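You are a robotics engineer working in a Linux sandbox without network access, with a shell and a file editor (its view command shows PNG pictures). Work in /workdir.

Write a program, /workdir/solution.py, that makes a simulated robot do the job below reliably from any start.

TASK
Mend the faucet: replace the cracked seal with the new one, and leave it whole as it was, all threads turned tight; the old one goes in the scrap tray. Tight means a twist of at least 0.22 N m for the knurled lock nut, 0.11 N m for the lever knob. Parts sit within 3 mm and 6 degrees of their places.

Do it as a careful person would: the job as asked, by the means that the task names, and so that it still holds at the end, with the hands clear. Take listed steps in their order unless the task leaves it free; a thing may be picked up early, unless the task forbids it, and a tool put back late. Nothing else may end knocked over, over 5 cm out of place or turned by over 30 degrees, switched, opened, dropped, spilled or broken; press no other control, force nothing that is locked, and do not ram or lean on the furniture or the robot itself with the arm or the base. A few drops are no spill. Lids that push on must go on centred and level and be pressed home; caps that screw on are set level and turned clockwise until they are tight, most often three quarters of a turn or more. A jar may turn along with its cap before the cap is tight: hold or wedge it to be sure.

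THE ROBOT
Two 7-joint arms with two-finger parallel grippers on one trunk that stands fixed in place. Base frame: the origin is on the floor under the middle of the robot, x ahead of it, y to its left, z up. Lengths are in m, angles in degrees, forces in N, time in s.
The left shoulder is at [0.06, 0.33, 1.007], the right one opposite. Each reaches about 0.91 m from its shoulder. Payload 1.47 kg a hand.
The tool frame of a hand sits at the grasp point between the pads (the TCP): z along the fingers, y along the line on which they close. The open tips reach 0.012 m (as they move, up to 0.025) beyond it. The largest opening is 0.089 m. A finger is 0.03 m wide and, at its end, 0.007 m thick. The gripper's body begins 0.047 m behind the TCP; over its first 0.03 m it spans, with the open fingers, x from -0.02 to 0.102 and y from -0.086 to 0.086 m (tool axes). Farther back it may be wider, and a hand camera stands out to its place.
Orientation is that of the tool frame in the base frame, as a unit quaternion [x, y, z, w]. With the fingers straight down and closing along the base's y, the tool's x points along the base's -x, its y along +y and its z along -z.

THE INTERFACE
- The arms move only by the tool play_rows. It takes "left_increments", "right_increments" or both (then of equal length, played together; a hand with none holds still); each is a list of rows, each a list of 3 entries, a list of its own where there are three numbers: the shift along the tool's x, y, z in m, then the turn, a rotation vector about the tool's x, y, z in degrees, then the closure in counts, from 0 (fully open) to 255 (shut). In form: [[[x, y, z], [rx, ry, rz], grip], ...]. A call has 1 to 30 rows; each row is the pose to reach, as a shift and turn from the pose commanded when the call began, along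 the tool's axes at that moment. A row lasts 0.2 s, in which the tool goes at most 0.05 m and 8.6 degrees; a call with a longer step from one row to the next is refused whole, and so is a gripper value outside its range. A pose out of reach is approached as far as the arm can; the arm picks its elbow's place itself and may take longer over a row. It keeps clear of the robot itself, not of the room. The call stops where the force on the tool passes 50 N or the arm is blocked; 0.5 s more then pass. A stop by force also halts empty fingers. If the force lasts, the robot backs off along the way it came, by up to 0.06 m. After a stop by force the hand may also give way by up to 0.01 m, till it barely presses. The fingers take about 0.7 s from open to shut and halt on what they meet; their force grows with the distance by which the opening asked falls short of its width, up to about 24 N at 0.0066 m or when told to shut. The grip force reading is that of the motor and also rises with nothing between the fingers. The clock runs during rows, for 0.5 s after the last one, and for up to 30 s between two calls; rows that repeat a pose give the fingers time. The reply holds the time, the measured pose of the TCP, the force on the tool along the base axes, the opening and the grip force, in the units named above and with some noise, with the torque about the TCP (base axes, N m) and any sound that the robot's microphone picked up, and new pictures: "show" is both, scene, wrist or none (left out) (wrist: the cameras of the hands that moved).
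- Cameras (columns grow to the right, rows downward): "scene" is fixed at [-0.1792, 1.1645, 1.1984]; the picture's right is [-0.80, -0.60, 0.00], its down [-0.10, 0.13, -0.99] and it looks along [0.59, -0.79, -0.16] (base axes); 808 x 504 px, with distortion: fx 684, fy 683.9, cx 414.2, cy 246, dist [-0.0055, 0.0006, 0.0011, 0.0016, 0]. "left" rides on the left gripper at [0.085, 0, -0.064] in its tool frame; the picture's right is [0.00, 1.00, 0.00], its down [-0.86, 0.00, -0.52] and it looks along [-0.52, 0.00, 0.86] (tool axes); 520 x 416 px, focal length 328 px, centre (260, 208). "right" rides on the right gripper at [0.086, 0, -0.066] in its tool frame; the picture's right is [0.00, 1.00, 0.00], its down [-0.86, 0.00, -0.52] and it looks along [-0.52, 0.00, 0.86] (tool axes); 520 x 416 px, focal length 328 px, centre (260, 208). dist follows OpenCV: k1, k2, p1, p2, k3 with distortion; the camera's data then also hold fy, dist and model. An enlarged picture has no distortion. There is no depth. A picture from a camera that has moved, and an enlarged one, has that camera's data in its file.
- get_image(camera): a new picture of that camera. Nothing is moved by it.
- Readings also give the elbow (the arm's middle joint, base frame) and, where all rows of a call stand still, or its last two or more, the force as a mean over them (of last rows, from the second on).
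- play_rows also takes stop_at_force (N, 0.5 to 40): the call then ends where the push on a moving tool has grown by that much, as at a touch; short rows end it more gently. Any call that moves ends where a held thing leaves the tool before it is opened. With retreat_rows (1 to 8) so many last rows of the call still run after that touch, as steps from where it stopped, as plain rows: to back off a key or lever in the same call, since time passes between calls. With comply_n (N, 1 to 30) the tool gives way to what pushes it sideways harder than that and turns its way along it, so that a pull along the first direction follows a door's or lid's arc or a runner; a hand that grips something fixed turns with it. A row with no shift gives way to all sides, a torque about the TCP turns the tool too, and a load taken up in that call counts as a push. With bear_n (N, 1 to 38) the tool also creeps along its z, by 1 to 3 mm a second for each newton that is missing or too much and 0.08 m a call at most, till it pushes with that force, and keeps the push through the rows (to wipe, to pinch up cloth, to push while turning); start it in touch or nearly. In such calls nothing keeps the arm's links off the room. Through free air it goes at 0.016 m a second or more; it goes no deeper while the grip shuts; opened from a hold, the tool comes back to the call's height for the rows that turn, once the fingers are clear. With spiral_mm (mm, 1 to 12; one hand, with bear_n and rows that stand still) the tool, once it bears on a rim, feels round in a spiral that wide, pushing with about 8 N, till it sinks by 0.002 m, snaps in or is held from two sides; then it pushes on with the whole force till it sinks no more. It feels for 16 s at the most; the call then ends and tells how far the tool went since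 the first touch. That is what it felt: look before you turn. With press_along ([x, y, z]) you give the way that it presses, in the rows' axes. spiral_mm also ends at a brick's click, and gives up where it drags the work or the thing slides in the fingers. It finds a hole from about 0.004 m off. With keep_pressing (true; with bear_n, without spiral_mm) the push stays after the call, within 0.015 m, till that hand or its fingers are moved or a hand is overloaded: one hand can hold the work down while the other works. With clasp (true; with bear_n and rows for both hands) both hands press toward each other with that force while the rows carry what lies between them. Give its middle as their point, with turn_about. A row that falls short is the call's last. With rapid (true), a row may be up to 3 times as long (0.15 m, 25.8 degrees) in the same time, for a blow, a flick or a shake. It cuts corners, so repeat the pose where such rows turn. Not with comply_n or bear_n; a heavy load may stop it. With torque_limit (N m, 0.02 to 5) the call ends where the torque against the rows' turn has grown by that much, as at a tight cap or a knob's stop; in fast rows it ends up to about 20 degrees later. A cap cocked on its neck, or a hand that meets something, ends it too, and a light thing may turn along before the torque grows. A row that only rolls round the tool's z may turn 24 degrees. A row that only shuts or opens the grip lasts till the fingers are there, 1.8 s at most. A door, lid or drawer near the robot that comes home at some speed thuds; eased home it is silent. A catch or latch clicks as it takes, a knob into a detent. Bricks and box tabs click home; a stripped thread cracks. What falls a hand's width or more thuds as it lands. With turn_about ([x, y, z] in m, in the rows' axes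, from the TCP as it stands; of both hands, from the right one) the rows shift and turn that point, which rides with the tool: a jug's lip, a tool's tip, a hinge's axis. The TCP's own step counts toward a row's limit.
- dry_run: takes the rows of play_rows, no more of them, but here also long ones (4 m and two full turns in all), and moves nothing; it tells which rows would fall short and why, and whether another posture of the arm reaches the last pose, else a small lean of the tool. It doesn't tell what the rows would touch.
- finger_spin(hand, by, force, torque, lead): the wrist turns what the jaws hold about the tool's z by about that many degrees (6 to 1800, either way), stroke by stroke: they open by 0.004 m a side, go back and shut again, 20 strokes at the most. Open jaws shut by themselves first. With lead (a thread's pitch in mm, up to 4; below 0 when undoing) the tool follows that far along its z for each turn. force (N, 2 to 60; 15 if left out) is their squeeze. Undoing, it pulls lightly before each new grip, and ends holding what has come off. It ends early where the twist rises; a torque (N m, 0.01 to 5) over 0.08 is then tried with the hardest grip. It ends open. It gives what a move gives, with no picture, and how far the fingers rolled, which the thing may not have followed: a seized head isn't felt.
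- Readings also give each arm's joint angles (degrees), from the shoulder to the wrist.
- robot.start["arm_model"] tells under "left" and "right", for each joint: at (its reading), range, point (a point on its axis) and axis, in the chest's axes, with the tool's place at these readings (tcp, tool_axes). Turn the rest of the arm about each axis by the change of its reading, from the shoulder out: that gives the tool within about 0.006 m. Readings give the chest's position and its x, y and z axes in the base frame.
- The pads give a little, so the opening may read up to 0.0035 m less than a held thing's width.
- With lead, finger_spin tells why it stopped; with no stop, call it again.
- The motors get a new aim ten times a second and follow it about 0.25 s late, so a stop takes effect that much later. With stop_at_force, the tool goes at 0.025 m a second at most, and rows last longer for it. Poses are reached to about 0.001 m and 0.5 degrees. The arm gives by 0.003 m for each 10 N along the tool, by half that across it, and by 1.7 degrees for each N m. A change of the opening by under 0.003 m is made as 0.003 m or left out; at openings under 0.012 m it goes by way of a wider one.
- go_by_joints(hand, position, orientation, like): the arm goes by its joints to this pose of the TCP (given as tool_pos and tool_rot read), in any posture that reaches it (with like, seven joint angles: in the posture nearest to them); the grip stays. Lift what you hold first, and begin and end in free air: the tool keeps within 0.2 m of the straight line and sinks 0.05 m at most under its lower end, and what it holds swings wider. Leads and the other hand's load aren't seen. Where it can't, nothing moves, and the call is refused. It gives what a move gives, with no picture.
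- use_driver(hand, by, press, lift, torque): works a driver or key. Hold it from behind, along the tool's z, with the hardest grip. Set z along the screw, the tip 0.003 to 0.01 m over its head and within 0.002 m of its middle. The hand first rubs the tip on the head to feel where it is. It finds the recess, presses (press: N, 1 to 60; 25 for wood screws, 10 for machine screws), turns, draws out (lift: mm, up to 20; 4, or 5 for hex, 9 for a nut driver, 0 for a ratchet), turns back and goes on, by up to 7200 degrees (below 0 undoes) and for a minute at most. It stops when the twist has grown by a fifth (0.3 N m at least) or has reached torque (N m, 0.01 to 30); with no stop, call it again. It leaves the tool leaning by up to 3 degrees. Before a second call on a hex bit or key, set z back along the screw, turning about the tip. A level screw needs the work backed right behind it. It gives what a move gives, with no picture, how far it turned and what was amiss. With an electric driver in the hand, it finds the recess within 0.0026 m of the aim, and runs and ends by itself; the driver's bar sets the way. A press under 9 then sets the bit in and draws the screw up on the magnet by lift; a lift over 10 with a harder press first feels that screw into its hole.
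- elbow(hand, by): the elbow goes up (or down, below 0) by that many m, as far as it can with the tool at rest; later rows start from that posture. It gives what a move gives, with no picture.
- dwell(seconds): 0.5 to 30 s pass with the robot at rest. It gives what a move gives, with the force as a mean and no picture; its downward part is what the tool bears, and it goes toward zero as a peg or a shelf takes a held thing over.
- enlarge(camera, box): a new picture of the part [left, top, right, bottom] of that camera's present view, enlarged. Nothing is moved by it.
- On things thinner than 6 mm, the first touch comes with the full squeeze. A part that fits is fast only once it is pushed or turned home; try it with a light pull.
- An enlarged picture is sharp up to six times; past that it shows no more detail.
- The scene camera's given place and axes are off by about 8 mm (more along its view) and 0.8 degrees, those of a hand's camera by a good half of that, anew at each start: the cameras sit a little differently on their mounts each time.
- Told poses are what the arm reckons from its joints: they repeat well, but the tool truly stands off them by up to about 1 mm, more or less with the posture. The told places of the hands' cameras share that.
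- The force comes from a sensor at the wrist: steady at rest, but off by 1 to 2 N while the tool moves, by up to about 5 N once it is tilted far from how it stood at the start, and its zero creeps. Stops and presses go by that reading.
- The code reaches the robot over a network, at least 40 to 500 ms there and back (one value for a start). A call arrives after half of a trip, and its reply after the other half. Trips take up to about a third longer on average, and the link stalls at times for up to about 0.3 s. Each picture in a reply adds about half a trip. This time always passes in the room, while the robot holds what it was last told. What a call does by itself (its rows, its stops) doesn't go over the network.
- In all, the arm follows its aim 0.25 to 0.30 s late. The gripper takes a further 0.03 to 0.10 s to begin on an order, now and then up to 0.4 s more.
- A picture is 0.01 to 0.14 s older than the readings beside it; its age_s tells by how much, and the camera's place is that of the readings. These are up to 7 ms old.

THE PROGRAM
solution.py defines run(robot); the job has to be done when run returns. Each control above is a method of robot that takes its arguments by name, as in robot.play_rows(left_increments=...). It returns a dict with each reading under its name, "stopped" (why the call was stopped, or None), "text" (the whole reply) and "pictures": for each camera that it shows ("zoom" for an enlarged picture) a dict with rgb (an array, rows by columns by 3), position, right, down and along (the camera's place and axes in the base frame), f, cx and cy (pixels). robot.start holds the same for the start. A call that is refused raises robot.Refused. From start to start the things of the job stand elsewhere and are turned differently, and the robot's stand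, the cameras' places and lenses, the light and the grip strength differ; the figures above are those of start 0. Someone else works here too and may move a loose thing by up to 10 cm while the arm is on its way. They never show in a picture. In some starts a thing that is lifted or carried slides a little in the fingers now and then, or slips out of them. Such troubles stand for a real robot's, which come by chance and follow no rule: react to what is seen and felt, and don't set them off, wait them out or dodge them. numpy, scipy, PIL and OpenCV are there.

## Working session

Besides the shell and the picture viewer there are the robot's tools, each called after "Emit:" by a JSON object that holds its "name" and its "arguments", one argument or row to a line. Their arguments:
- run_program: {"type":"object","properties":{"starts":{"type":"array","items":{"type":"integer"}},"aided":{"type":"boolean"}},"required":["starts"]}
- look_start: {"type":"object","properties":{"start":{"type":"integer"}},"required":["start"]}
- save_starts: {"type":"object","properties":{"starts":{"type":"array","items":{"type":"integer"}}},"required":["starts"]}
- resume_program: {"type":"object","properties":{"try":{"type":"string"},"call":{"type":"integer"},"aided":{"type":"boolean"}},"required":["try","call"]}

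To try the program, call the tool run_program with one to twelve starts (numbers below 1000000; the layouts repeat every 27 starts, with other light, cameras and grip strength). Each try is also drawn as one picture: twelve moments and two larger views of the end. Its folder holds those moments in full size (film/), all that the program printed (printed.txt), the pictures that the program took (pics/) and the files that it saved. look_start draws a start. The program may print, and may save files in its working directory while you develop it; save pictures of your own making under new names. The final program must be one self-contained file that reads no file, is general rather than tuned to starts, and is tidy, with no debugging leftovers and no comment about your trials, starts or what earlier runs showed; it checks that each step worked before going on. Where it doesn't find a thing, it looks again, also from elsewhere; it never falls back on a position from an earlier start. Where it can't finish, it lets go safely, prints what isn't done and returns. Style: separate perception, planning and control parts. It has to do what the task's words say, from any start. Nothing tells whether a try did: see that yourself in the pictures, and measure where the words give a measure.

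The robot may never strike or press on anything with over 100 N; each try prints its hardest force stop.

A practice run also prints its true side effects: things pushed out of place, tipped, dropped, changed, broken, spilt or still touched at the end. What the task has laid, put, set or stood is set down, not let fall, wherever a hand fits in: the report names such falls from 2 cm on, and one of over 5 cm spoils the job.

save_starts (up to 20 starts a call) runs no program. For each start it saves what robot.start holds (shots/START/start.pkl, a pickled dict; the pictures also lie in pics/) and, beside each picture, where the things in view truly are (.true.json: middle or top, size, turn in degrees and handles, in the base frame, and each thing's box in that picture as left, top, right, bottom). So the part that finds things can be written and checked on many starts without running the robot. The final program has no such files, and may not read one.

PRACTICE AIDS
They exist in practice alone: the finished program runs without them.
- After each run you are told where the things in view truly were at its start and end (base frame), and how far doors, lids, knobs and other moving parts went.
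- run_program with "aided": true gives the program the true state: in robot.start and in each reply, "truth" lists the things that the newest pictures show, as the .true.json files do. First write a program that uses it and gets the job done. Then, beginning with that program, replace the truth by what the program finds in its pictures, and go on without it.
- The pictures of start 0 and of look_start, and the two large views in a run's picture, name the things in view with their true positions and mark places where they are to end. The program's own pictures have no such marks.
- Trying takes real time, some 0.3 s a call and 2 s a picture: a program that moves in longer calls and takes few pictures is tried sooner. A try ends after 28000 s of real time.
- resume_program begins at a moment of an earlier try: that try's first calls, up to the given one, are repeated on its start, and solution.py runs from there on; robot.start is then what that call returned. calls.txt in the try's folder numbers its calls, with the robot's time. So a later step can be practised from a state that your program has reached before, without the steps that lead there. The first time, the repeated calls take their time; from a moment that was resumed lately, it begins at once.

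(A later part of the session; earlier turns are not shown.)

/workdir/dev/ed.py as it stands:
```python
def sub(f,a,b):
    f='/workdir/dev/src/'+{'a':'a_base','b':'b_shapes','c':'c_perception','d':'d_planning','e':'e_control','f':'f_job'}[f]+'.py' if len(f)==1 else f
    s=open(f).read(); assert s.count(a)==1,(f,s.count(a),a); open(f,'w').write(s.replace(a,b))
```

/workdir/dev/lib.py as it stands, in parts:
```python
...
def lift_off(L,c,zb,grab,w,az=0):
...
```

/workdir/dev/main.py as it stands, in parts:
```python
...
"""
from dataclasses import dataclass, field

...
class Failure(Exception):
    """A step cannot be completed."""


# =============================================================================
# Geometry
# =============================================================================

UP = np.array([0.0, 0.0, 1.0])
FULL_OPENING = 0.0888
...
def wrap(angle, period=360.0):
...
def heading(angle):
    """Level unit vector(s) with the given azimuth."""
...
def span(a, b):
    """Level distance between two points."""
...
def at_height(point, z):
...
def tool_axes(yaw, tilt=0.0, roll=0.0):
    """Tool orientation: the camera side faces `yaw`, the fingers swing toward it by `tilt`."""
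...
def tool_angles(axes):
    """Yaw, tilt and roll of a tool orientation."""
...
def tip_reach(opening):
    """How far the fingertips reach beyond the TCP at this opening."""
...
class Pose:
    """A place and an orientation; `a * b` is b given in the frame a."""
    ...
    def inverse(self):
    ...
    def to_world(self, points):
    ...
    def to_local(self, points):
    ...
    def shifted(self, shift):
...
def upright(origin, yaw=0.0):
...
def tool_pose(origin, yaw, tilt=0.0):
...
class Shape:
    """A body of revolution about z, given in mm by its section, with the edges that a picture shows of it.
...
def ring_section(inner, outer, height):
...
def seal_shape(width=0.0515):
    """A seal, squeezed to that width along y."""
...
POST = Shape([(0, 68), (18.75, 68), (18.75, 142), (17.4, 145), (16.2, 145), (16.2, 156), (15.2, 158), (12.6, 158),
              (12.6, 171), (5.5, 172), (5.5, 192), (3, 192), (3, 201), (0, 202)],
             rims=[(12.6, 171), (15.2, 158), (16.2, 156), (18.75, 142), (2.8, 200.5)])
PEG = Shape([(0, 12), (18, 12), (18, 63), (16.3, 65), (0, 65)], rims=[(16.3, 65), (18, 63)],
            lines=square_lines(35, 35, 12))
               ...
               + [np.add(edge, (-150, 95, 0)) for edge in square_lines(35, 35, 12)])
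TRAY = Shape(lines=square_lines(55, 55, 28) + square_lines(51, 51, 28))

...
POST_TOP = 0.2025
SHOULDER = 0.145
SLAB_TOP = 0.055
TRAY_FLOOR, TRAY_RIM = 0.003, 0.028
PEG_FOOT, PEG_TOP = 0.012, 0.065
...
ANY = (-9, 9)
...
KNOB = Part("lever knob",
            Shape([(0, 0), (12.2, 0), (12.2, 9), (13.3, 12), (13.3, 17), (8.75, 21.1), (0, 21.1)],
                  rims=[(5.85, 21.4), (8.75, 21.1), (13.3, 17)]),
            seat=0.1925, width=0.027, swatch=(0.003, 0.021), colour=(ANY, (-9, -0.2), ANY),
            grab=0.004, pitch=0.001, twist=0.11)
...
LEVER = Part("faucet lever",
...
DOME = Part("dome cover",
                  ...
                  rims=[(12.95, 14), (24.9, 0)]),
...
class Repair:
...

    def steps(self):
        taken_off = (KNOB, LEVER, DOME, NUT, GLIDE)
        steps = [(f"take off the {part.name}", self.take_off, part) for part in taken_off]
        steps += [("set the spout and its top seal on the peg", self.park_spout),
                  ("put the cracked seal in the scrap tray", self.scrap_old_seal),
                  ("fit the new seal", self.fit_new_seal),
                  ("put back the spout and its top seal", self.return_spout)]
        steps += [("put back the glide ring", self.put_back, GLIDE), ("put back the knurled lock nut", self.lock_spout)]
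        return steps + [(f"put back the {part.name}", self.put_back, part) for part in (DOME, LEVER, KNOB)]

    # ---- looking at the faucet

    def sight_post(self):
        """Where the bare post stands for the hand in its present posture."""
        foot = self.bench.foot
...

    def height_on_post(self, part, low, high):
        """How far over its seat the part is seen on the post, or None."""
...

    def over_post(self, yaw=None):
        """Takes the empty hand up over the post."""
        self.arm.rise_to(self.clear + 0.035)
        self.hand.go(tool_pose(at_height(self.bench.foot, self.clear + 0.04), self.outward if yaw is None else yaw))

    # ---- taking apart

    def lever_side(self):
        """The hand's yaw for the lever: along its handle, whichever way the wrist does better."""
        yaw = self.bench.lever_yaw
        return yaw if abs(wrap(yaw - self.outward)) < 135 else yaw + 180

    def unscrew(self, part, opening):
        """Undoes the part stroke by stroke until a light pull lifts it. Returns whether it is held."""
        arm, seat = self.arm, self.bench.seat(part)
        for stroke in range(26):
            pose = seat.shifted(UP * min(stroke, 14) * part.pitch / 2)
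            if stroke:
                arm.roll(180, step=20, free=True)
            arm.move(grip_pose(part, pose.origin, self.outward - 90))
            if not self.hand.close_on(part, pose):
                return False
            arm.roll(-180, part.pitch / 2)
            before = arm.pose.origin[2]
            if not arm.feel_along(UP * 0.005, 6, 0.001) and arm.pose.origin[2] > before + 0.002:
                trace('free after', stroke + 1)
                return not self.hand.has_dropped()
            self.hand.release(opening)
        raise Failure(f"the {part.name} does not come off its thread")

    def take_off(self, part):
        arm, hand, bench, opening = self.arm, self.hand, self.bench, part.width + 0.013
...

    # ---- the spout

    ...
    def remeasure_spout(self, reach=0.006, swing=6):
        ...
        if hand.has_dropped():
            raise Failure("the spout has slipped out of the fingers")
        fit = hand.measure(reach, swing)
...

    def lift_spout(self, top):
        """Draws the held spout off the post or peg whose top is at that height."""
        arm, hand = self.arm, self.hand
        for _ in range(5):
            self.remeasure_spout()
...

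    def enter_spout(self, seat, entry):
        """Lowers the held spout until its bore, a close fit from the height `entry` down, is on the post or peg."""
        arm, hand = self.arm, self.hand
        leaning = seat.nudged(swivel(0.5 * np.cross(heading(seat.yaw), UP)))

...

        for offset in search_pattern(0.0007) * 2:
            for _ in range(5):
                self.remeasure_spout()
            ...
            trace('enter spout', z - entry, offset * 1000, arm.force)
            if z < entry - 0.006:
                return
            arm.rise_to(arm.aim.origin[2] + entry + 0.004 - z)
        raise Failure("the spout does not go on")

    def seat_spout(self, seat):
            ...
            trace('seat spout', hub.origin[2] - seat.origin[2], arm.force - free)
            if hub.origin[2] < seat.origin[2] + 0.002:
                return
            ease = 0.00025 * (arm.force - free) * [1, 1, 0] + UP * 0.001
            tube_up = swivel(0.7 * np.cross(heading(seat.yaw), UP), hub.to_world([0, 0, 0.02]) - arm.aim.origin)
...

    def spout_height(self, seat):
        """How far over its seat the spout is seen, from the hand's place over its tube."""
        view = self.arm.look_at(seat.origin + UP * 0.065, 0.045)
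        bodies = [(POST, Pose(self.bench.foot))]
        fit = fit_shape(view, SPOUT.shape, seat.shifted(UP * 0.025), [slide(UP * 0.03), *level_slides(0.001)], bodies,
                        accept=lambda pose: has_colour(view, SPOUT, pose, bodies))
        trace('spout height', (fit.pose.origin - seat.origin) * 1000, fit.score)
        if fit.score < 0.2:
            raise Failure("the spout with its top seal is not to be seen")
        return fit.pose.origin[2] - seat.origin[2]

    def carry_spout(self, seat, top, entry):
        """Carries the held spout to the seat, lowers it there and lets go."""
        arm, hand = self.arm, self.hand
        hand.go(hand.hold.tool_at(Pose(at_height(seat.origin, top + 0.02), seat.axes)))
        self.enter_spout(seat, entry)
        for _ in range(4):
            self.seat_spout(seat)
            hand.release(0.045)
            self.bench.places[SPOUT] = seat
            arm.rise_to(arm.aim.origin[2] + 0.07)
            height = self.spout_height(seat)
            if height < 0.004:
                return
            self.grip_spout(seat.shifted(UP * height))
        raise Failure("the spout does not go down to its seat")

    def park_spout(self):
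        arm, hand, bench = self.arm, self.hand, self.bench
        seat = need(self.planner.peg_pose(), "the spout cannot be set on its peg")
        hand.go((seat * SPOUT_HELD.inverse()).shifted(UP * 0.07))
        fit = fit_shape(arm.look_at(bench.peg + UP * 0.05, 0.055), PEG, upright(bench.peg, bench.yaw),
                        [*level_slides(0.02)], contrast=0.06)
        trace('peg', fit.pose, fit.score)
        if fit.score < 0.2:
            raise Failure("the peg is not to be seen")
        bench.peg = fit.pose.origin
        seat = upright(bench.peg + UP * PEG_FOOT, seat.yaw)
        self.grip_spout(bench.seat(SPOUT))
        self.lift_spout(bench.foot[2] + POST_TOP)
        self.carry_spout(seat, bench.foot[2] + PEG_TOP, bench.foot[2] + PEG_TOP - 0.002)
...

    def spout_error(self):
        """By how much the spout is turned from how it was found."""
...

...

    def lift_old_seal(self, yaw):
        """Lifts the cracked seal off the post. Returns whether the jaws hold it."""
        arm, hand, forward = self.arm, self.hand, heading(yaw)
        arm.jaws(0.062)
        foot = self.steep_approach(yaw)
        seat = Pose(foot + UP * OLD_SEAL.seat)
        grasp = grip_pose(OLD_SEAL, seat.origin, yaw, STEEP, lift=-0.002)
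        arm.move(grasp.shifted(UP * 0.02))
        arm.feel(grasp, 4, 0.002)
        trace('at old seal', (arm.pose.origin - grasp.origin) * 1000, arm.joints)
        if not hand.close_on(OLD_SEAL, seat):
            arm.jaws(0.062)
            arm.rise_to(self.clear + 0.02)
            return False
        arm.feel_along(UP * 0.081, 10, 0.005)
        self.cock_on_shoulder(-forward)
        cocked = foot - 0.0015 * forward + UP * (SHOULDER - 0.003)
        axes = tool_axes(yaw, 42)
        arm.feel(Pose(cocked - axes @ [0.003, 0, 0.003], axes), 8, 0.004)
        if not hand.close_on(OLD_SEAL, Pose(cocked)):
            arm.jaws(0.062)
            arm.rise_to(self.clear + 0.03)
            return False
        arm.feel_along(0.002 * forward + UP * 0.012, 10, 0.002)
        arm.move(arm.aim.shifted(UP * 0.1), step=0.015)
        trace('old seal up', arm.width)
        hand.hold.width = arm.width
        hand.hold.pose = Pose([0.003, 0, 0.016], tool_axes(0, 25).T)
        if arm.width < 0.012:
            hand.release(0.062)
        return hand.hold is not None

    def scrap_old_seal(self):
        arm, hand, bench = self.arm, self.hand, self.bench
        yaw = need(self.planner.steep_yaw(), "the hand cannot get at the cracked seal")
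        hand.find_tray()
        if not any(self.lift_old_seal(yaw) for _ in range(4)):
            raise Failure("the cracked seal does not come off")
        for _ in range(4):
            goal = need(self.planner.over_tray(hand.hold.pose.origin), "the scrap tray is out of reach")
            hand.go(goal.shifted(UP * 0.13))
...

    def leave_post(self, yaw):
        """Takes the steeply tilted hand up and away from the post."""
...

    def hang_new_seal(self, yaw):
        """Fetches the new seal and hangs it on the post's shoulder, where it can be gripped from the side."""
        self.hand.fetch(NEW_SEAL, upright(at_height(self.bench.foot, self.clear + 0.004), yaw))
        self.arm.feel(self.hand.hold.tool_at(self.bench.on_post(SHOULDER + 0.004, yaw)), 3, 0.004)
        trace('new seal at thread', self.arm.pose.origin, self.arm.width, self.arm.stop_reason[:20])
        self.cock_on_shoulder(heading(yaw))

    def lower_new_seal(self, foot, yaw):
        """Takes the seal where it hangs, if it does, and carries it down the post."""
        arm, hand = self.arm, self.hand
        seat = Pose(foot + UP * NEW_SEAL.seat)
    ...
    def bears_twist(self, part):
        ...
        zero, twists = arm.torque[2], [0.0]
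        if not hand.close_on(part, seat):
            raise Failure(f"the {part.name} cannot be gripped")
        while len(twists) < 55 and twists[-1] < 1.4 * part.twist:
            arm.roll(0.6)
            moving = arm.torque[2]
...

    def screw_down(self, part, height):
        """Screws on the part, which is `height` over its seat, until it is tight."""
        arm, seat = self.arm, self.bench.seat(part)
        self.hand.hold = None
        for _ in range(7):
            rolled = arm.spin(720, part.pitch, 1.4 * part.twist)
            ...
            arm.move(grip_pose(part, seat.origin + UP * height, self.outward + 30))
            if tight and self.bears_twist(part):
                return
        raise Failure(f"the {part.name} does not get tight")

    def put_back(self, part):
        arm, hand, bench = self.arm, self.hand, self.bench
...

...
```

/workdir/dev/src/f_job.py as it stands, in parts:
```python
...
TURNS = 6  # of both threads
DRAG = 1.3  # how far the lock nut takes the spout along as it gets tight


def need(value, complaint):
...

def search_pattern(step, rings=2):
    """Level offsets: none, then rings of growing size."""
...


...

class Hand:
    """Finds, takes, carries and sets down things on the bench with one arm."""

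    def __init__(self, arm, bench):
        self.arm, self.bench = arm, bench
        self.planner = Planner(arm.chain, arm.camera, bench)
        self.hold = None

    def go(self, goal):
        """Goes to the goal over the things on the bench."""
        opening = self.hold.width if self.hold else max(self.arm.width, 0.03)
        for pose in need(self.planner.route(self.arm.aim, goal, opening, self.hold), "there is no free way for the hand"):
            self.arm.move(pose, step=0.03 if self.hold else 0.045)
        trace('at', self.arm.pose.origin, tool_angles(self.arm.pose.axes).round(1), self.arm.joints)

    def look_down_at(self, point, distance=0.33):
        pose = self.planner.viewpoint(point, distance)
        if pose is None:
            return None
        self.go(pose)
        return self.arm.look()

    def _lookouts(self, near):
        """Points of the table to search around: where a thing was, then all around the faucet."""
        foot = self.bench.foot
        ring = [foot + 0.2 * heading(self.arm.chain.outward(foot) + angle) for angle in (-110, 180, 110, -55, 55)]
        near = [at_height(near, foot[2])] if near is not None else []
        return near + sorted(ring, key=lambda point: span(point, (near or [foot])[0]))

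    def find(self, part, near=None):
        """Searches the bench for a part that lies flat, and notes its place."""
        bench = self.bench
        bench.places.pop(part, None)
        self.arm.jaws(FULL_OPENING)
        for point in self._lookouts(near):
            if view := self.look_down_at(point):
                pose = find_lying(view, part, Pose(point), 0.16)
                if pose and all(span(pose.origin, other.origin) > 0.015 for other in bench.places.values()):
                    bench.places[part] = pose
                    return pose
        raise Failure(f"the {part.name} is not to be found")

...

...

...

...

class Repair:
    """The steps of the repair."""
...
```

```bash
cd /workdir/dev; cp -r src src_v040b; python3 - <<'E'
from ed import sub
# ---- shapes
sub('b','colour=((-0.4, 0.5), ANY, (-9, 0)), **SEAL)','colour=((-0.25, 0.25), (-0.2, 0.1), ANY), **SEAL)')
sub('b','''`grab`: how far over its underside the fingertips end;
    `pitch` and `twist`: of its thread, and the twist that counts as tight.''','''`grab`: how far over its underside the fingertips end;
    `catch`: how far over its seat it meets the step of the post that guides it;
    `pitch` and `twist`: of its thread, and the twist that counts as tight.''')
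sub('b','SOFT_GRIP = 0.038\n','SOFT_GRIP = 0.038  # the opening that carries a seal without folding it\n')
# ---- perception
sub('c','''def find_lying(view, part, guess, reach, bodies=()):
    """The pose of the part where it lies flat within `reach` of the guess, or None."""
    def accept(pose):
        return has_colour(view, part, pose, bodies)
''','''def find_lying(view, part, guess, reach, bodies=(), possible=None, least=0.22):
    """The pose of the part where it lies flat within `reach` of the guess, or None; `possible` can rule out places."""
    def accept(pose):
        return (possible is None or possible(pose.origin)) and has_colour(view, part, pose, bodies)
''')
sub('c','return fit.pose if fit.score > 0.22 else None','return fit.pose if fit.score > least else None')
# ---- planning
sub('d','''            boxes.append((self.tray, 0, 0, 0.053, 0.053, 0.003, TRAY_RIM))
''','''            boxes += [(self.tray * upright([0, 0, 0], side), 0.053, 0, 0, 0.053, 0.003, TRAY_RIM) for side in range(0, 360, 90)]
''')
sub('d','for tilt in (0, 8, 16, 25, 35, 45)]','for tilt in (0, 8, 16, 25, 35, 45, 55, STEEP)]')
sub('d','''    def over_tray(self, held):
        """The tool pose in which the held seal lies on the middle of the tray's floor."""
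        middle = self.bench.tray.origin + UP * (TRAY_FLOOR + 0.006)
        options = [(Pose(middle - tool_axes(yaw, tilt) @ held, tool_axes(yaw, tilt)), abs(tilt - 25) / 15)
                   for yaw in self._yaws(middle, 10) for tilt in (5, 15, 25, 33, 40, 46)]
''','''    def over_tray(self, hold):
        """The tool pose in which the held seal lies on the middle of the tray's floor."""
        middle, level = self.bench.tray.origin + UP * (TRAY_FLOOR + 0.006), tool_angles(hold.pose.axes.T)[1]
        options = [(Pose(middle - tool_axes(yaw, tilt) @ hold.pose.origin, tool_axes(yaw, tilt)), abs(tilt - level) / 15)
                   for yaw in self._yaws(middle, 10) for tilt in (5, 15, 25, 33, 40, 46)]
''')
sub('d','''    def seat(self, part):
''','''    def is_at_post(self, point):
        return span(point, self.foot) < 0.035

    def is_in_tray(self, point):
        return self.tray is not None and np.abs(self.tray.to_local(point)[:2]).max() < 0.05

    def seat(self, part):
''')
sub('d','''                          if span(pose.origin, bench.foot) > 0.03]''','''                          if not bench.is_at_post(pose.origin)]''')
# ---- control
sub('e','''        self.grip = 0
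''','''        self.grip, self.lost_at = 0, None
''')
sub('e','''        self.width, self.joints = get("gripper_width"), np.array(get("joint angles"))
        self.stop_reason = reply["stopped"] or ""
''','''        self.width, self.squeeze = get("gripper_width"), get("finger_force")
        self.joints = np.array(get("joint angles"))
        self.stop_reason = reply["stopped"] or ""
        if "left the tool" in self.stop_reason:
            self.lost_at = self.pose
''')
E
python3 - <<'E'
s=open('/workdir/dev/src/f_job.py').read()
a=s.index('class Hand:'); b=s.index('class Repair:')
new='''class Hand:
    """Finds, takes, carries and sets down things on the bench with one arm."""

    def __init__(self, arm, bench):
        self.arm, self.bench = arm, bench
        self.planner = Planner(arm.chain, arm.camera, bench)
        self.hold = None
        self.left_at = Pose(bench.foot)  # where the last part has left the jaws

    def go(self, goal):
        """Goes to the goal over the things on the bench."""
        opening = self.hold.width if self.hold else max(self.arm.width, 0.03)
        for pose in need(self.planner.route(self.arm.aim, goal, opening, self.hold), "there is no free way for the hand"):
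            self.arm.move(pose, step=0.03 if self.hold else 0.045)
        trace('at', self.arm.pose.origin, tool_angles(self.arm.pose.axes).round(1), self.arm.joints)

    # ---- searching

    def _sweep(self, near, distance):
        """Points of the table with pictures of them: first where a thing was, then all around the faucet."""
        foot = self.bench.foot
        ring = [foot + 0.2 * heading(self.arm.chain.outward(foot) + angle) for angle in (-110, 180, 110, -55, 55, 0)]
        for point in [at_height(near, foot[2]), *sorted(ring, key=lambda spot: span(spot, near))]:
            if pose := self.planner.viewpoint(point, distance):
                self.go(pose)
                yield point, self.arm.look()

    def _pick_out(self, part, view, point):
        """Where the part lies in the picture, on the table or the slab, as an enlarged picture bears out; or None."""
        bench = self.bench
        taken = [pose.origin for pose in bench.places.values()] + [bench.foot]

        def possible(spot):
            on_slab = np.all(np.abs(upright(bench.foot, bench.yaw).to_local(spot)[:2]) < (0.075, 0.055))
            return on_slab == (spot[2] > bench.foot[2] + SLAB_TOP / 2) and span(spot, bench.foot) < 0.38 \\
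                and all(span(spot, other) > 0.025 for other in taken)

        for guess, reach in [(Pose(point), 0.16)] * 2 + [(bench.on_post(SLAB_TOP), 0.07)]:
            if rough := find_lying(view, part, guess, reach, possible=possible, least=0.18):
                if pose := find_lying(self.arm.look_at(rough.origin, room_for(part)), part, rough, 0.008, least=0.33):
                    return pose
                taken.append(rough.origin)
        return None

    def find(self, part, near):
        """Searches the bench for a part that lies flat. Notes and returns its place, or None."""
        self.bench.places.pop(part, None)
        self.arm.jaws(FULL_OPENING)
        for point, view in self._sweep(near, 0.33):
            if pose := self._pick_out(part, view, point):
                self.bench.places[part] = pose
                return pose
        return None

    def find_tray(self):
        bench = self.bench
        for _, view in self._sweep(bench.tray.origin if bench.tray else bench.foot, 0.36):
            if tray := find_tray(view, bench.foot[2]):
                bench.tray = tray
                return tray
        raise Failure("the scrap tray is not to be found")

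    # ---- holding

    def measure(self, reach, swing):
        """How the held part sits in the jaws now."""
        part, pose = self.hold.part, self.hold.pose
        middle = (self.arm.pose * pose).to_world([0, 0, part.shape.height * 0.6])
        view = self.arm.look_at(middle, max(part.shape.radius, 0.02) + reach + 0.006)
        fit = fit_held(view, seal_shape(self.arm.width) if part.rubber else part.shape, pose, reach, swing,
                       np.zeros(3) if part is SPOUT else None, [(POST, Pose(self.bench.foot))])
        trace('held', part.name, fit.pose.origin, 'change', (pose.inverse() * fit.pose).origin * 1000, Rotation.from_matrix((pose.inverse() * fit.pose).axes).as_rotvec(degrees=True).round(1), fit.score, 'world', self.arm.pose * fit.pose)
        return fit

    def close_on(self, part, pose):
        """Shuts the jaws on the part at that pose. Returns whether they hold it."""
        arm = self.arm
        soft = part.rubber and not self.bench.is_at_post(pose.origin)
        arm.jaws(SOFT_GRIP if soft else 0)
        trace('grip', part.name, arm.width, arm.squeeze, arm.force)
        if not (arm.squeeze > LEAST_SQUEEZE if soft else -0.004 < arm.width - part.width < 0.0035):
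            return False
        if part not in (LEVER, SPOUT):
            pose = upright(pose.origin, tool_angles(arm.pose.axes)[0])
        self.hold, arm.lost_at = Hold(part, arm.pose.inverse() * pose, arm.width), None
        self.bench.places.pop(part, None)
        return True

    def release(self, opening=None):
        """Opens the jaws, and notes where the part has left them."""
        self.left_at = ((self.has_dropped() and self.arm.lost_at) or self.arm.pose) * self.hold.pose
        self.arm.jaws(opening or self.hold.part.width + 0.012)
        self.hold = None

    def has_dropped(self):
        return self.arm.width < self.hold.width - 0.008 or self.arm.squeeze < LEAST_SQUEEZE

    def is_steady(self):
        """Whether the held part still sits as it did when it was taken."""
        if self.has_dropped():
            return False
        before, now = self.hold.seen, self.measure(0.004, 5)
        change = before.pose.inverse() * now.pose
        loose = 3 if self.hold.part.rubber else 1
        return now.score > max(0.15, 0.5 * before.score) and np.linalg.norm(change.origin) < 0.0016 * loose \\
            and change.lean < 3.5 * loose

    # ---- taking and setting down

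    def _hover(self, part, opening):
        """Goes over the lying part, following it if it has been moved. Returns the tool pose in which to grip it."""
        arm, places = self.arm, self.bench.places
        near = self.left_at.origin
        for _ in range(6):
            pose = places.get(part) or need(self.find(part, near), f"the {part.name} is not to be found")
            grasp = need(self.planner.grasp(part, pose, opening), f"the hand cannot get at the {part.name}")
            arm.jaws(opening + 0.01)
            self.go(grasp.shifted(UP * 0.06))
            seen = find_lying(arm.look_at(pose.origin + UP * 0.005, room_for(part)), part, pose, 0.018)
            if seen is None:
                near = places.pop(part).origin
                continue
            places[part], turned = seen, wrap(seen.yaw - pose.yaw) * (part is LEVER)
            if span(seen.origin, pose.origin) < 0.006 and abs(turned) < 6:
                yaw, tilt, _ = tool_angles(grasp.axes)
                return grip_pose(part, seen.origin, yaw + turned, tilt)
        raise Failure(f"the {part.name} does not stay where it is seen")

    def take(self, part):
        """Takes a lying part and lifts it a little. Returns whether the jaws have got it."""
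        arm, opening = self.arm, part.width + 0.013
        grasp = self._hover(part, opening)
        arm.jaws(opening)
        arm.move(grasp.shifted(UP * (part.shape.height + 0.003)))
        open_tips, down = tip_reach(opening), -grasp.axes[2, 2]
        touching = grasp.origin[2] - part.grab - (tip_reach(part.width) - open_tips) * down
        touched = arm.feel(Pose(at_height(grasp.origin, touching - 0.004), grasp.axes), 2.5)
        error = arm.pose.origin[2] - touching if touched else 0.0
        trace('table touch', error * 1000, touched)
        if error < 0.003:
            growth = (tip_reach(SOFT_GRIP if part.rubber else part.width) - open_tips) * down
            arm.move(Pose(at_height(grasp.origin, touching + error + growth + part.grab), grasp.axes))
            if self.close_on(part, self.bench.places[part].shifted(UP * error)):
                self.hold.pose.origin[1] = 0.0
                self.hold.seen = self.measure(0.004, 5)
                arm.rise_to(arm.aim.origin[2] + 0.05)
                return True
        arm.jaws(opening)
        arm.rise_to(grasp.origin[2] + 0.06)
        return False

    def _over_free_place(self):
        """Carries the held part over a bare place of the table. Returns the tool pose that sets it there."""
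        bench, hold, tried = self.bench, self.hold, []
        while len(tried) < 6 and (place := self.planner.parking(hold, tried)):
            tried.append(place.origin)
            self.go(hold.tool_at(place).shifted(UP * 0.075))
            view = self.arm.look()
            bench.table.revise(view, place.origin, 0.045, [(LOAD, (view.tool * hold.pose).shifted(-UP * 0.006))])
            trace('park', hold.part.name, place, bench.table.room_at(place.origin))
            if self.has_dropped() or hold.part is LEVER or bench.table.room_at(place.origin) > hold.part.shape.radius + 0.006:
                return hold.tool_at(place)
        raise Failure(f"there is no free place for the {hold.part.name}")

    def set_down(self):
        """Sets the held part on a bare place of the table. Returns whether it is then seen there."""
        arm, bench, part = self.arm, self.bench, self.hold.part
        goal = None if self.has_dropped() else self._over_free_place()
        if not self.has_dropped():
            arm.move(goal.shifted(UP * 0.032))
        if self.has_dropped():
            self.release()
            trace('dropped', part.name, self.left_at)
            return False
        arm.feel(goal.shifted(-UP * 0.03), 2.5, 0.003)
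        trace('down', (arm.pose.origin - goal.origin) * 1000)
        self.release(part.width + 0.016)
        arm.rise_to(bench.foot[2] + 0.085)
        guess = upright(at_height(self.left_at.origin, bench.foot[2]), self.left_at.yaw)
        if pose := find_lying(arm.look_at(guess.origin, room_for(part) + 0.01), part, guess, 0.028):
            bench.places[part] = pose
        return pose is not None

    def fetch(self, part, over_post):
        """Brings a lying part, held upright and steady, to the pose `over_post`. False: it has fallen at the post."""
        for _ in range(8):
            if not self.take(part):
                continue
            if tool_angles(self.arm.aim.axes)[1] < 3 and self.is_steady():
                self.go(self.hold.tool_at(over_post))
                if self.is_steady():
                    return True
            if not self.set_down() and self.bench.is_at_post(self.left_at.origin):
                return False
        raise Failure(f"the {part.name} cannot be brought to the faucet")

    def let_go(self):
        """Lowers what the jaws hold until something bears it, opens them and goes up."""
        arm = self.arm
        if self.hold and not self.has_dropped():
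            arm.feel(Pose(at_height(arm.aim.origin, self.bench.foot[2]), arm.aim.axes), 3, 0.005)
        arm.jaws(min(arm.width + 0.016, FULL_OPENING))
        arm.feel_along(UP * max(0.02, self.bench.foot[2] + 0.3 - arm.aim.origin[2]), 10, 0.005)


'''
s=s[:a]+new+s[b:]
s=s.replace('''def search_pattern(''','''def room_for(part):
    """The radius of what an enlarged picture has to show around a lying part."""
    return 0.075 if part is LEVER else 0.05


def search_pattern(''')
s=s.replace("DRAG = 1.3  # how far the lock nut takes the spout along as it gets tight\n","DRAG = 1.3  # how far the lock nut takes the spout along as it gets tight\nLEAST_SQUEEZE = 0.6  # jaws that rest with less hold nothing\n")
open('/workdir/dev/src/f_job.py','w').write(s)
from ed import sub
sub('b','TRAY = Shape(','LOAD = Shape(ring_section(0, 34, 34))  # encloses any of the small parts\nTRAY = Shape(')
E
```

```text
(no output)
```

```bash
cd /workdir/dev; python3 - <<'E'
from ed import sub
def between(a,b,new):
    f='/workdir/dev/src/f_job.py'; s=open(f).read(); i=s.index(a); j=s.index(b,i) if b else len(s); open(f,'w').write(s[:i]+new+s[j:])
sub('a','''    """A step cannot be completed."""
''','''    """A step cannot be completed."""


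class Slipped(Failure):
    """The held part has left the fingers."""
''')
sub('a','from dataclasses import','from contextlib import suppress\nfrom dataclasses import')
between('    def steps(self):','    # ---- looking at','''    def steps(self):
        """The name, the method and the arguments of each step."""
        steps = [(f"take off the {part.name}", self.lay_aside, part, self.bench.foot)
                 for part in (KNOB, LEVER, DOME, NUT, GLIDE)]
        steps += [("set the spout and its top seal on the peg", self.park_spout),
                  ("put the cracked seal in the scrap tray", self.scrap_old_seal),
                  ("fit the new seal", self.fit_new_seal),
                  ("put back the spout and its top seal", self.return_spout),
                  ("put back the glide ring", self.put_back, GLIDE),
                  ("put back the knurled lock nut", self.lock_spout)]
        steps += [(f"put back the {part.name}", self.put_back, part) for part in (DOME, LEVER, KNOB)]
        return steps + [("take the hand clear", self.stand_back)]

''')
between('    def height_on_post(','    # ---- taking apart','''    def over_post(self, yaw=None):
        """Takes the empty hand up over the post."""
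        self.arm.rise_to(self.clear + 0.035)
        self.hand.go(tool_pose(at_height(self.bench.foot, self.clear + 0.04), self.outward if yaw is None else yaw))

    def height_on_post(self, part, yaw):
        """How far over its seat the part is seen from over the post, or None."""
        self.over_post(yaw)
        seat = self.bench.seat(part)
        view = self.arm.look_at(seat.origin + UP * (part.shape.height + 0.006), 0.04)
        bodies = [(POST, Pose(self.bench.foot))] * (part is not KNOB)
        fit = fit_shape(view, part.shape, seat.shifted(UP * 0.009), [slide(UP * 0.012), *level_slides(0.001)], bodies,
                        costs=[0, 0.03, 0.03], accept=lambda pose: has_colour(view, part, pose, bodies))
        trace('on post', part.name, (fit.pose.origin - seat.origin) * 1000, fit.score, getattr(view, 'colour', None))
        return fit.pose.origin[2] - seat.origin[2] if fit.score > 0.25 else None

    def stands_proud(self, part, yaw):
        """Whether the part is seen to sit too high on the post, from this side or else from another."""
        for side in (yaw, self.outward + 50, self.outward - 50):
            if (height := self.height_on_post(part, side)) is not None:
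                return height > 0.003
        return False

    def stand_back(self):
        self.hand.go(self.arm.camera.tool_for(self.bench.foot, 0.42, self.outward, 31))

''')
between('    def take_off(','    # ---- the spout','''    def lift_off(self, part):
        """Lifts the part off the post, if it is there. Returns whether the jaws got hold of it."""
        arm, hand, seat = self.arm, self.hand, self.bench.seat(part)
        yaw = self.lever_side() if part is LEVER else self.outward - 90 * bool(part.pitch)
        arm.jaws(part.width + 0.024)
        self.over_post(yaw)
        arm.feel(grip_pose(part, seat.origin, yaw), 8, 0.005)
        for _ in range(3):
            if not (self.unscrew(part) if part.pitch else hand.close_on(part, seat)):
                arm.jaws(part.width + 0.024)
                self.over_post(yaw)
                return False
            rise = self.clear - (arm.aim * hand.hold.pose).origin[2]
            if not arm.feel_along(UP * rise, 10, 0.005) or hand.has_dropped():
                return True
            hand.release()
            arm.feel(grip_pose(part, seat.origin, yaw), 8, 0.005)
        raise Failure(f"the {part.name} does not come off")

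    def lay_aside(self, part, near):
        """Brings the part to a bare place of the table: from the post, or from where it has fallen near that point."""
        hand, bench = self.hand, self.bench
        for _ in range(6):
            held = bench.is_at_post(near) and self.lift_off(part)
            if not held and (pose := hand.find(part, near)):
                if pose.origin[2] < bench.foot[2] + 0.01 and not bench.is_in_tray(pose.origin):
                    return
                held = hand.take(part)
            if held and hand.set_down():
                return
            if not held and part not in bench.places and bench.is_at_post(near):
                break
            near = hand.left_at.origin if held else bench.foot
        raise Failure(f"the {part.name} has been lost")

''')
sub('f','''    def unscrew(self, part, opening):
        """Undoes the part stroke by stroke until a light pull lifts it. Returns whether it is held."""''','''    def unscrew(self, part):
        """Undoes the part stroke by stroke until a light pull lifts it. Returns whether the jaws got hold of it."""''')
sub('f','''            arm.move(grip_pose(part, pose.origin, self.outward - 90))
            if not self.hand.close_on(part, pose):
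                return False
            arm.roll(-180, part.pitch / 2)
            before = arm.pose.origin[2]
            if not arm.feel_along(UP * 0.005, 6, 0.001) and arm.pose.origin[2] > before + 0.002:
                trace('free after', stroke + 1)
                return not self.hand.has_dropped()
            self.hand.release(opening)
''','''                arm.move(grip_pose(part, pose.origin, self.outward - 90))
            if not self.hand.close_on(part, pose):
                return False
            arm.roll(-180, part.pitch / 2)
            before = arm.pose.origin[2]
            stopped = arm.feel_along(UP * 0.005, 6, 0.001)
            if self.hand.has_dropped() or (not stopped and arm.pose.origin[2] > before + 0.002):
                trace('free after', stroke + 1)
                return True
            self.hand.release(part.width + 0.013)
''')
sub('f','''            raise Failure("the spout has slipped out of the fingers")''','''            raise Slipped("the spout has slipped out of the fingers")''')
sub('f','''    def lift_spout(self, top):
        """Draws the held spout off the post or peg whose top is at that height."""
        arm, hand = self.arm, self.hand
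''','''    def top_over(self, seat):
        """The height at which the post or the peg ends."""
        return self.bench.foot[2] + (POST_TOP if self.bench.is_at_post(seat.origin) else PEG_TOP)

    def lift_spout(self, seat):
        """Draws the held spout off the post or the peg."""
        arm, hand, top = self.arm, self.hand, self.top_over(seat)
''')
sub('f','''    def enter_spout(self, seat, entry):
        """Lowers the held spout until its bore, a close fit from the height `entry` down, is on the post or peg."""
        arm, hand = self.arm, self.hand
''','''    def enter_spout(self, seat):
        """Carries the held spout over the post or the peg, and lowers it until its bore is on the close fit there."""
        arm, hand = self.arm, self.hand
        entry = self.bench.foot[2] + (SHOULDER - 0.001 if self.bench.is_at_post(seat.origin) else PEG_TOP - 0.002)
''')
sub('f','''        for offset in search_pattern(0.0007) * 2:
''','''        hand.go(hand.hold.tool_at(Pose(at_height(seat.origin, self.top_over(seat) + 0.02), seat.axes)))
        for offset in search_pattern(0.0007) * 2:
''')
sub('f','''            if z < entry - 0.006:
                return
''','''            if z < entry - 0.006 or hand.has_dropped():
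                return
''')
sub('f','''            if hub.origin[2] < seat.origin[2] + 0.002:
                return
''','''            if hub.origin[2] < seat.origin[2] + 0.002 or hand.has_dropped():
                return
''')
between('    def spout_height(','    def spout_error(','''    def spout_height(self, seat):
        """How far over its seat the spout with its top seal is seen from over its tube, or None."""
        above = seat * SPOUT_HELD.inverse()
        self.hand.go(Pose(at_height(above.origin, max(above.origin[2] + 0.07, self.arm.aim.origin[2])), above.axes))
        view = self.arm.look_at(seat.origin + UP * 0.075, 0.06)
        bodies = [(POST, Pose(self.bench.foot))]
        fit = fit_shape(view, SPOUT.shape, seat.shifted(UP * 0.034), [slide(UP * 0.038), *level_slides(0.001)], bodies,
                        accept=lambda pose: has_colour(view, SPOUT, pose, bodies))
        trace('spout height', (fit.pose.origin - seat.origin) * 1000, fit.score)
        return fit.pose.origin[2] - seat.origin[2] if fit.score > 0.2 else None

    def settle_top_seal(self):
        """Where the top seal has caught on the post's shoulder, centres it from two sides so that it slides down."""
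        arm, bench = self.arm, self.bench
        for side in (45, -45, 45, -45):
            yaw = self.outward + wrap(bench.spout_yaw + side - self.outward, 180)
            height = self.height_on_post(TOP_SEAL, yaw)
            if height is not None and height < 0.004:
                return
            arm.jaws(0.066)
            arm.feel(grip_pose(GLIDE, bench.seat(GLIDE).origin, yaw), 4, 0.005)
            arm.jaws(0)
            arm.jaws(0.066)
        self.over_post()

    def move_spout(self, source, target):
        """Moves the spout from one seat to the other; it is taken again where it slides back or sticks."""
        arm, hand, bench = self.arm, self.hand, self.bench
        seat, height = source, 0.0
        for _ in range(7):
            self.grip_spout(seat.shifted(UP * height))
            with suppress(Slipped):
                if seat is source:
                    self.lift_spout(source)
                    self.enter_spout(target)
                self.seat_spout(target)
            hand.release(0.045)
            seat = bench.places[SPOUT] = min(source, target, key=lambda one: span(one.origin, hand.left_at.origin))
            arm.rise_to(arm.aim.origin[2] + 0.05)
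            height = self.spout_height(seat)
            if (height is None or height > 0.004) and bench.is_at_post(seat.origin):
                self.settle_top_seal()
                height = self.spout_height(seat)
            if need(height, "the spout with its top seal is not to be seen") < 0.004 and seat is target:
                return
        raise Failure("the spout does not go down to its seat")

    def park_spout(self):
        arm, bench = self.arm, self.bench
        seat = need(self.planner.peg_pose(), "the spout cannot be set on its peg")
        for rise in (0.07, 0.12, 0.17):
            self.hand.go((seat * SPOUT_HELD.inverse()).shifted(UP * rise))
            fit = fit_shape(arm.look_at(bench.peg + UP * 0.05, 0.055), PEG, upright(bench.peg, bench.yaw),
                            level_slides(0.02), contrast=0.06)
            trace('peg', fit.pose, fit.score)
            if fit.score > 0.2:
                bench.peg = fit.pose.origin
                self.move_spout(bench.seat(SPOUT), upright(bench.peg + UP * PEG_FOOT, seat.yaw))
                return
        raise Failure("the peg is not to be seen")

    def return_spout(self):
        seat = self.bench.on_post(SPOUT.seat, self.bench.spout_yaw + DRAG)
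        self.hand.go((seat * SPOUT_HELD.inverse()).shifted(UP * 0.095))
        self.move_spout(self.bench.places[SPOUT], upright(self.sight_post() + UP * SPOUT.seat, seat.yaw))
        self.settle_top_seal()

''')
sub('f','''        bench = self.bench
        self.hand.go(self.arm.camera.tool_for(bench.foot, 0.42, self.outward, 31))
''','''        bench = self.bench
        self.stand_back()
''')
between('    def lift_old_seal(','    def leave_post(','''    def lift_old_seal(self, yaw):
        """Lifts the cracked seal off the post, with a new grip on the way. Returns whether the jaws got hold of it."""
        arm, hand, forward = self.arm, self.hand, heading(yaw)
        arm.jaws(0.062)
        foot = self.steep_approach(yaw)
        seat = Pose(foot + UP * OLD_SEAL.seat)
        grasp = grip_pose(OLD_SEAL, seat.origin, yaw, STEEP, lift=-0.002)
        arm.move(grasp.shifted(UP * 0.02))
        arm.feel(grasp, 4, 0.002)
        trace('at old seal', (arm.pose.origin - grasp.origin) * 1000, arm.joints)
        if hand.close_on(OLD_SEAL, seat):
            arm.feel_along(UP * 0.081, 10, 0.005)
            self.cock_on_shoulder(-forward)
        else:
            arm.jaws(0.062)
        cocked, axes = foot - 0.0015 * forward + UP * (SHOULDER - 0.003), tool_axes(yaw, 42)
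        arm.feel(Pose(cocked - axes @ [0.003, 0, 0.003], axes), 8, 0.004)
        if not hand.close_on(OLD_SEAL, Pose(cocked)):
            arm.jaws(0.062)
            self.leave_post(yaw)
            return False
        arm.feel_along(0.002 * forward + UP * 0.012, 10, 0.002)
        arm.move(arm.aim.shifted(UP * 0.1), step=0.015)
        trace('old seal up', arm.width)
        hand.hold = Hold(OLD_SEAL, Pose([0.003, 0, 0.016], tool_axes(0, 25).T), max(arm.width, 0.02))
        return True

    def lay_in_tray(self):
        """Lays the held seal in the scrap tray. Returns whether it has stayed in the jaws until then."""
        arm, hand, bench = self.arm, self.hand, self.bench
        for _ in range(5):
            if hand.has_dropped():
                break
            goal = need(self.planner.over_tray(hand.hold), "the scrap tray is out of reach")
            hand.go(goal.shifted(UP * 0.13))
            tray = find_tray(arm.look(), bench.foot[2])
            if tray and span(tray.origin, bench.tray.origin) < 0.008:
                arm.move(goal.shifted(UP * 0.04))
                arm.feel(goal.shifted(-UP * 0.012), 2, 0.003)
                trace('in tray', (arm.pose.origin - goal.origin) * 1000, arm.width)
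                break
            bench.tray = tray or hand.find_tray()
        else:
            raise Failure("the scrap tray does not stay where it is seen")
        laid = not hand.has_dropped()
        hand.release(0.056)
        arm.rise_to(arm.aim.origin[2] + 0.08)
        return laid

    def scrap_old_seal(self):
        arm, hand, bench = self.arm, self.hand, self.bench
        yaw = need(self.planner.steep_yaw(), "the hand cannot get at the cracked seal")
        hand.find_tray()
        for _ in range(6):
            held = hand.take(OLD_SEAL) if OLD_SEAL in bench.places else self.lift_old_seal(yaw)
            laid = held and self.lay_in_tray()
            if laid and find_lying(arm.look_at(bench.tray.origin, 0.07), OLD_SEAL, bench.tray.shifted(UP * TRAY_FLOOR), 0.028):
                return
            pose = hand.find(OLD_SEAL, hand.left_at.origin if held else bench.foot)
            if bench.is_in_tray(pose.origin) if pose else laid:
                return
        raise Failure("the cracked seal cannot be brought to the scrap tray")

''')
between('    def hang_new_seal(','    def lower_new_seal(','''    def hang_new_seal(self, yaw):
        """Fetches the new seal and hangs it on the post's shoulder, where it can be gripped from the side."""
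        if self.hand.fetch(NEW_SEAL, upright(at_height(self.bench.foot, self.clear + 0.004), yaw)):
            self.arm.feel(self.hand.hold.tool_at(self.bench.on_post(SHOULDER + 0.004, yaw)), 3, 0.004)
            trace('new seal at thread', self.arm.pose.origin, self.arm.width, self.arm.stop_reason[:20])
            self.cock_on_shoulder(heading(yaw))
        else:
            self.steep_approach(yaw)

''')
sub('f','''        if not hand.close_on(part, seat):
            raise Failure(f"the {part.name} cannot be gripped")
        while''','''        if not hand.close_on(part, seat):
            arm.jaws(part.width + 0.013)
            return False
        while''')
sub('f','''        """Screws on the part, which is `height` over its seat, until it is tight."""
        arm, seat = self.arm, self.bench.seat(part)
        self.hand.hold = None
''','''        """Screws on the part, which is `height` over its seat. Returns whether it gets tight."""
        arm, seat = self.arm, self.bench.seat(part)
        self.hand.hold = None
''')
sub('f','''            if tight and self.bears_twist(part):
                return
        raise Failure(f"the {part.name} does not get tight")
''','''            if tight and self.bears_twist(part):
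                return True
        return False
''')
between('    def put_back(',None,'''    def fasten(self, part, yaw, height):
        """Lets go of the part on the post, screwing it down if it has a thread. Returns whether it is then in place."""
        if not part.pitch:
            self.hand.release()
        elif not self.screw_down(part, height):
            return False
        self.bench.places[part] = self.bench.seat(part)
        return not self.stands_proud(part, yaw if part is LEVER else self.outward)

    def put_back(self, part):
        arm, hand, bench = self.arm, self.hand, self.bench
        yaw = bench.lever_yaw if part is LEVER else self.outward + 30 * bool(part.pitch)
        for _ in range(5):
            near = bench.foot
            if hand.fetch(part, upright(at_height(bench.foot, self.clear), yaw)):
                if not self.lower_onto_post(part, yaw, TURNS * part.pitch):
                    arm.rise_to(self.clear + 0.03)
                    if hand.set_down():
                        continue
                    near = hand.left_at.origin
                elif self.fasten(part, yaw, TURNS * part.pitch):
                    return
            self.lay_aside(part, near)
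        raise Failure(f"the {part.name} does not go on")

    def reach_for_nut(self, yaw):
        self.arm.jaws(NUT.width + 0.013)
        self.over_post(yaw)
        self.arm.feel(grip_pose(NUT, self.bench.seat(NUT).origin, yaw), 8, 0.004)

    def lock_spout(self):
        """Puts back the lock nut so that it locks the spout turned as it was found."""
        self.swivel_spout(DRAG)
        self.put_back(NUT)
        for _ in range(2):
            if abs(self.spout_error()) < 1.6:
                return
            self.reach_for_nut(self.outward - 90)
            if not self.hand.close_on(NUT, self.bench.seat(NUT)):
                raise Failure("the lock nut cannot be gripped")
            self.arm.roll(-180, NUT.pitch / 2)
            self.hand.release()
            self.over_post()
            self.swivel_spout(DRAG)
            self.reach_for_nut(self.outward)
            if not self.fasten(NUT, self.outward, NUT.pitch / 2):
                raise Failure("the lock nut does not get tight")


def run(robot):
    repair, steps = None, [("all of the repair",)]
    try:
        repair = Repair(*Survey(robot).run())
        steps = repair.steps()
        while steps:
            _, step, *arguments = steps[0]
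            trace('=====', steps[0][0])
            step(*arguments)
            steps.pop(0)
        print("The faucet is mended.")
    except (Failure, robot.Refused) as trouble:
        print(f"Stopped: {trouble}. Not done: " + "; ".join(step[0] for step in steps) + ".")
        if repair:
            with suppress(Failure, robot.Refused):
                repair.hand.let_go()
''')
E
python3 build.py; python3 -m pyflakes main.py 2>/dev/null | head; grep -n "def unscrew" -A22 src/f_job.py
```

```text
lines 2097
401:    def unscrew(self, part):
402-        """Undoes the part stroke by stroke until a light pull lifts it. Returns whether the jaws got hold of it."""
403-        arm, seat = self.arm, self.bench.seat(part)
404-        for stroke in range(26):
405-            pose = seat.shifted(UP * min(stroke, 14) * part.pitch / 2)
406-            if stroke:
407-                arm.roll(180, step=20, free=True)
408-                arm.move(grip_pose(part, pose.origin, self.outward - 90))
409-            if not self.hand.close_on(part, pose):
410-                return False
411-            arm.roll(-180, part.pitch / 2)
412-            before = arm.pose.origin[2]
413-            stopped = arm.feel_along(UP * 0.005, 6, 0.001)
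414-            if self.hand.has_dropped() or (not stopped and arm.pose.origin[2] > before + 0.002):
415-                trace('free after', stroke + 1)
416-                return True
417-            self.hand.release(part.width + 0.013)
418-        raise Failure(f"the {part.name} does not come off its thread")
419-
420-    def lift_off(self, part):
421-        """Lifts the part off the post, if it is there. Returns whether the jaws got hold of it."""
422-        arm, hand, seat = self.arm, self.hand, self.bench.seat(part)
423-        yaw = self.lever_side() if part is LEVER else self.outward - 90 * bool(part.pitch)
```

```bash
cd /workdir/dev; python3 - <<'E'
import main
E
python3 - <<'E'
import ast,builtins
src=open('/workdir/dev/main.py').read(); t=ast.parse(src)
names={n.id for n in ast.walk(t) if isinstance(n,ast.Name) and isinstance(n.ctx,ast.Store)}|{n.name for n in ast.walk(t) if isinstance(n,(ast.FunctionDef,ast.ClassDef))}|{a.arg for n in ast.walk(t) if isinstance(n,ast.arguments) for a in n.args+n.kwonlyargs+[x for x in (n.vararg,n.kwarg) if x]}|{a.asname or a.name for n in ast.walk(t) if isinstance(n,(ast.Import,ast.ImportFrom)) for a in n.names}|set(dir(builtins))
print('undefined',{n.id for n in ast.walk(t) if isinstance(n,ast.Name) and n.id not in names})
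defs={n.name for n in ast.walk(t) if isinstance(n,ast.FunctionDef)}|{n.attr for n in ast.walk(t) if isinstance(n,ast.Attribute) and isinstance(n.ctx,ast.Store)}|{n.target.id for n in ast.walk(t) if isinstance(n,ast.AnnAssign)}
print('attrs',sorted({n.attr for n in ast.walk(t) if isinstance(n,ast.Attribute) and n.attr not in defs and ast.unparse(n.value).split('.')[-1] in('self','arm','hand','bench','planner','part','hold','camera','chain','table')}))
used={n.attr for n in ast.walk(t) if isinstance(n,ast.Attribute)}|{n.id for n in ast.walk(t) if isinstance(n,ast.Name) and isinstance(n.ctx,ast.Load)}
print('unused',[n.name for n in ast.walk(t) if isinstance(n,(ast.FunctionDef,ast.ClassDef)) and n.name not in used])
E
```

```text
undefined {'trouble'}
attrs ['CELL', 'HALF', 'MAX_ROWS']
unused ['__init__', '__mul__', '__init__', '__init__', '__init__', '__init__', '__init__', '__init__', '__init__', '__init__', '__init__', '__init__']
```

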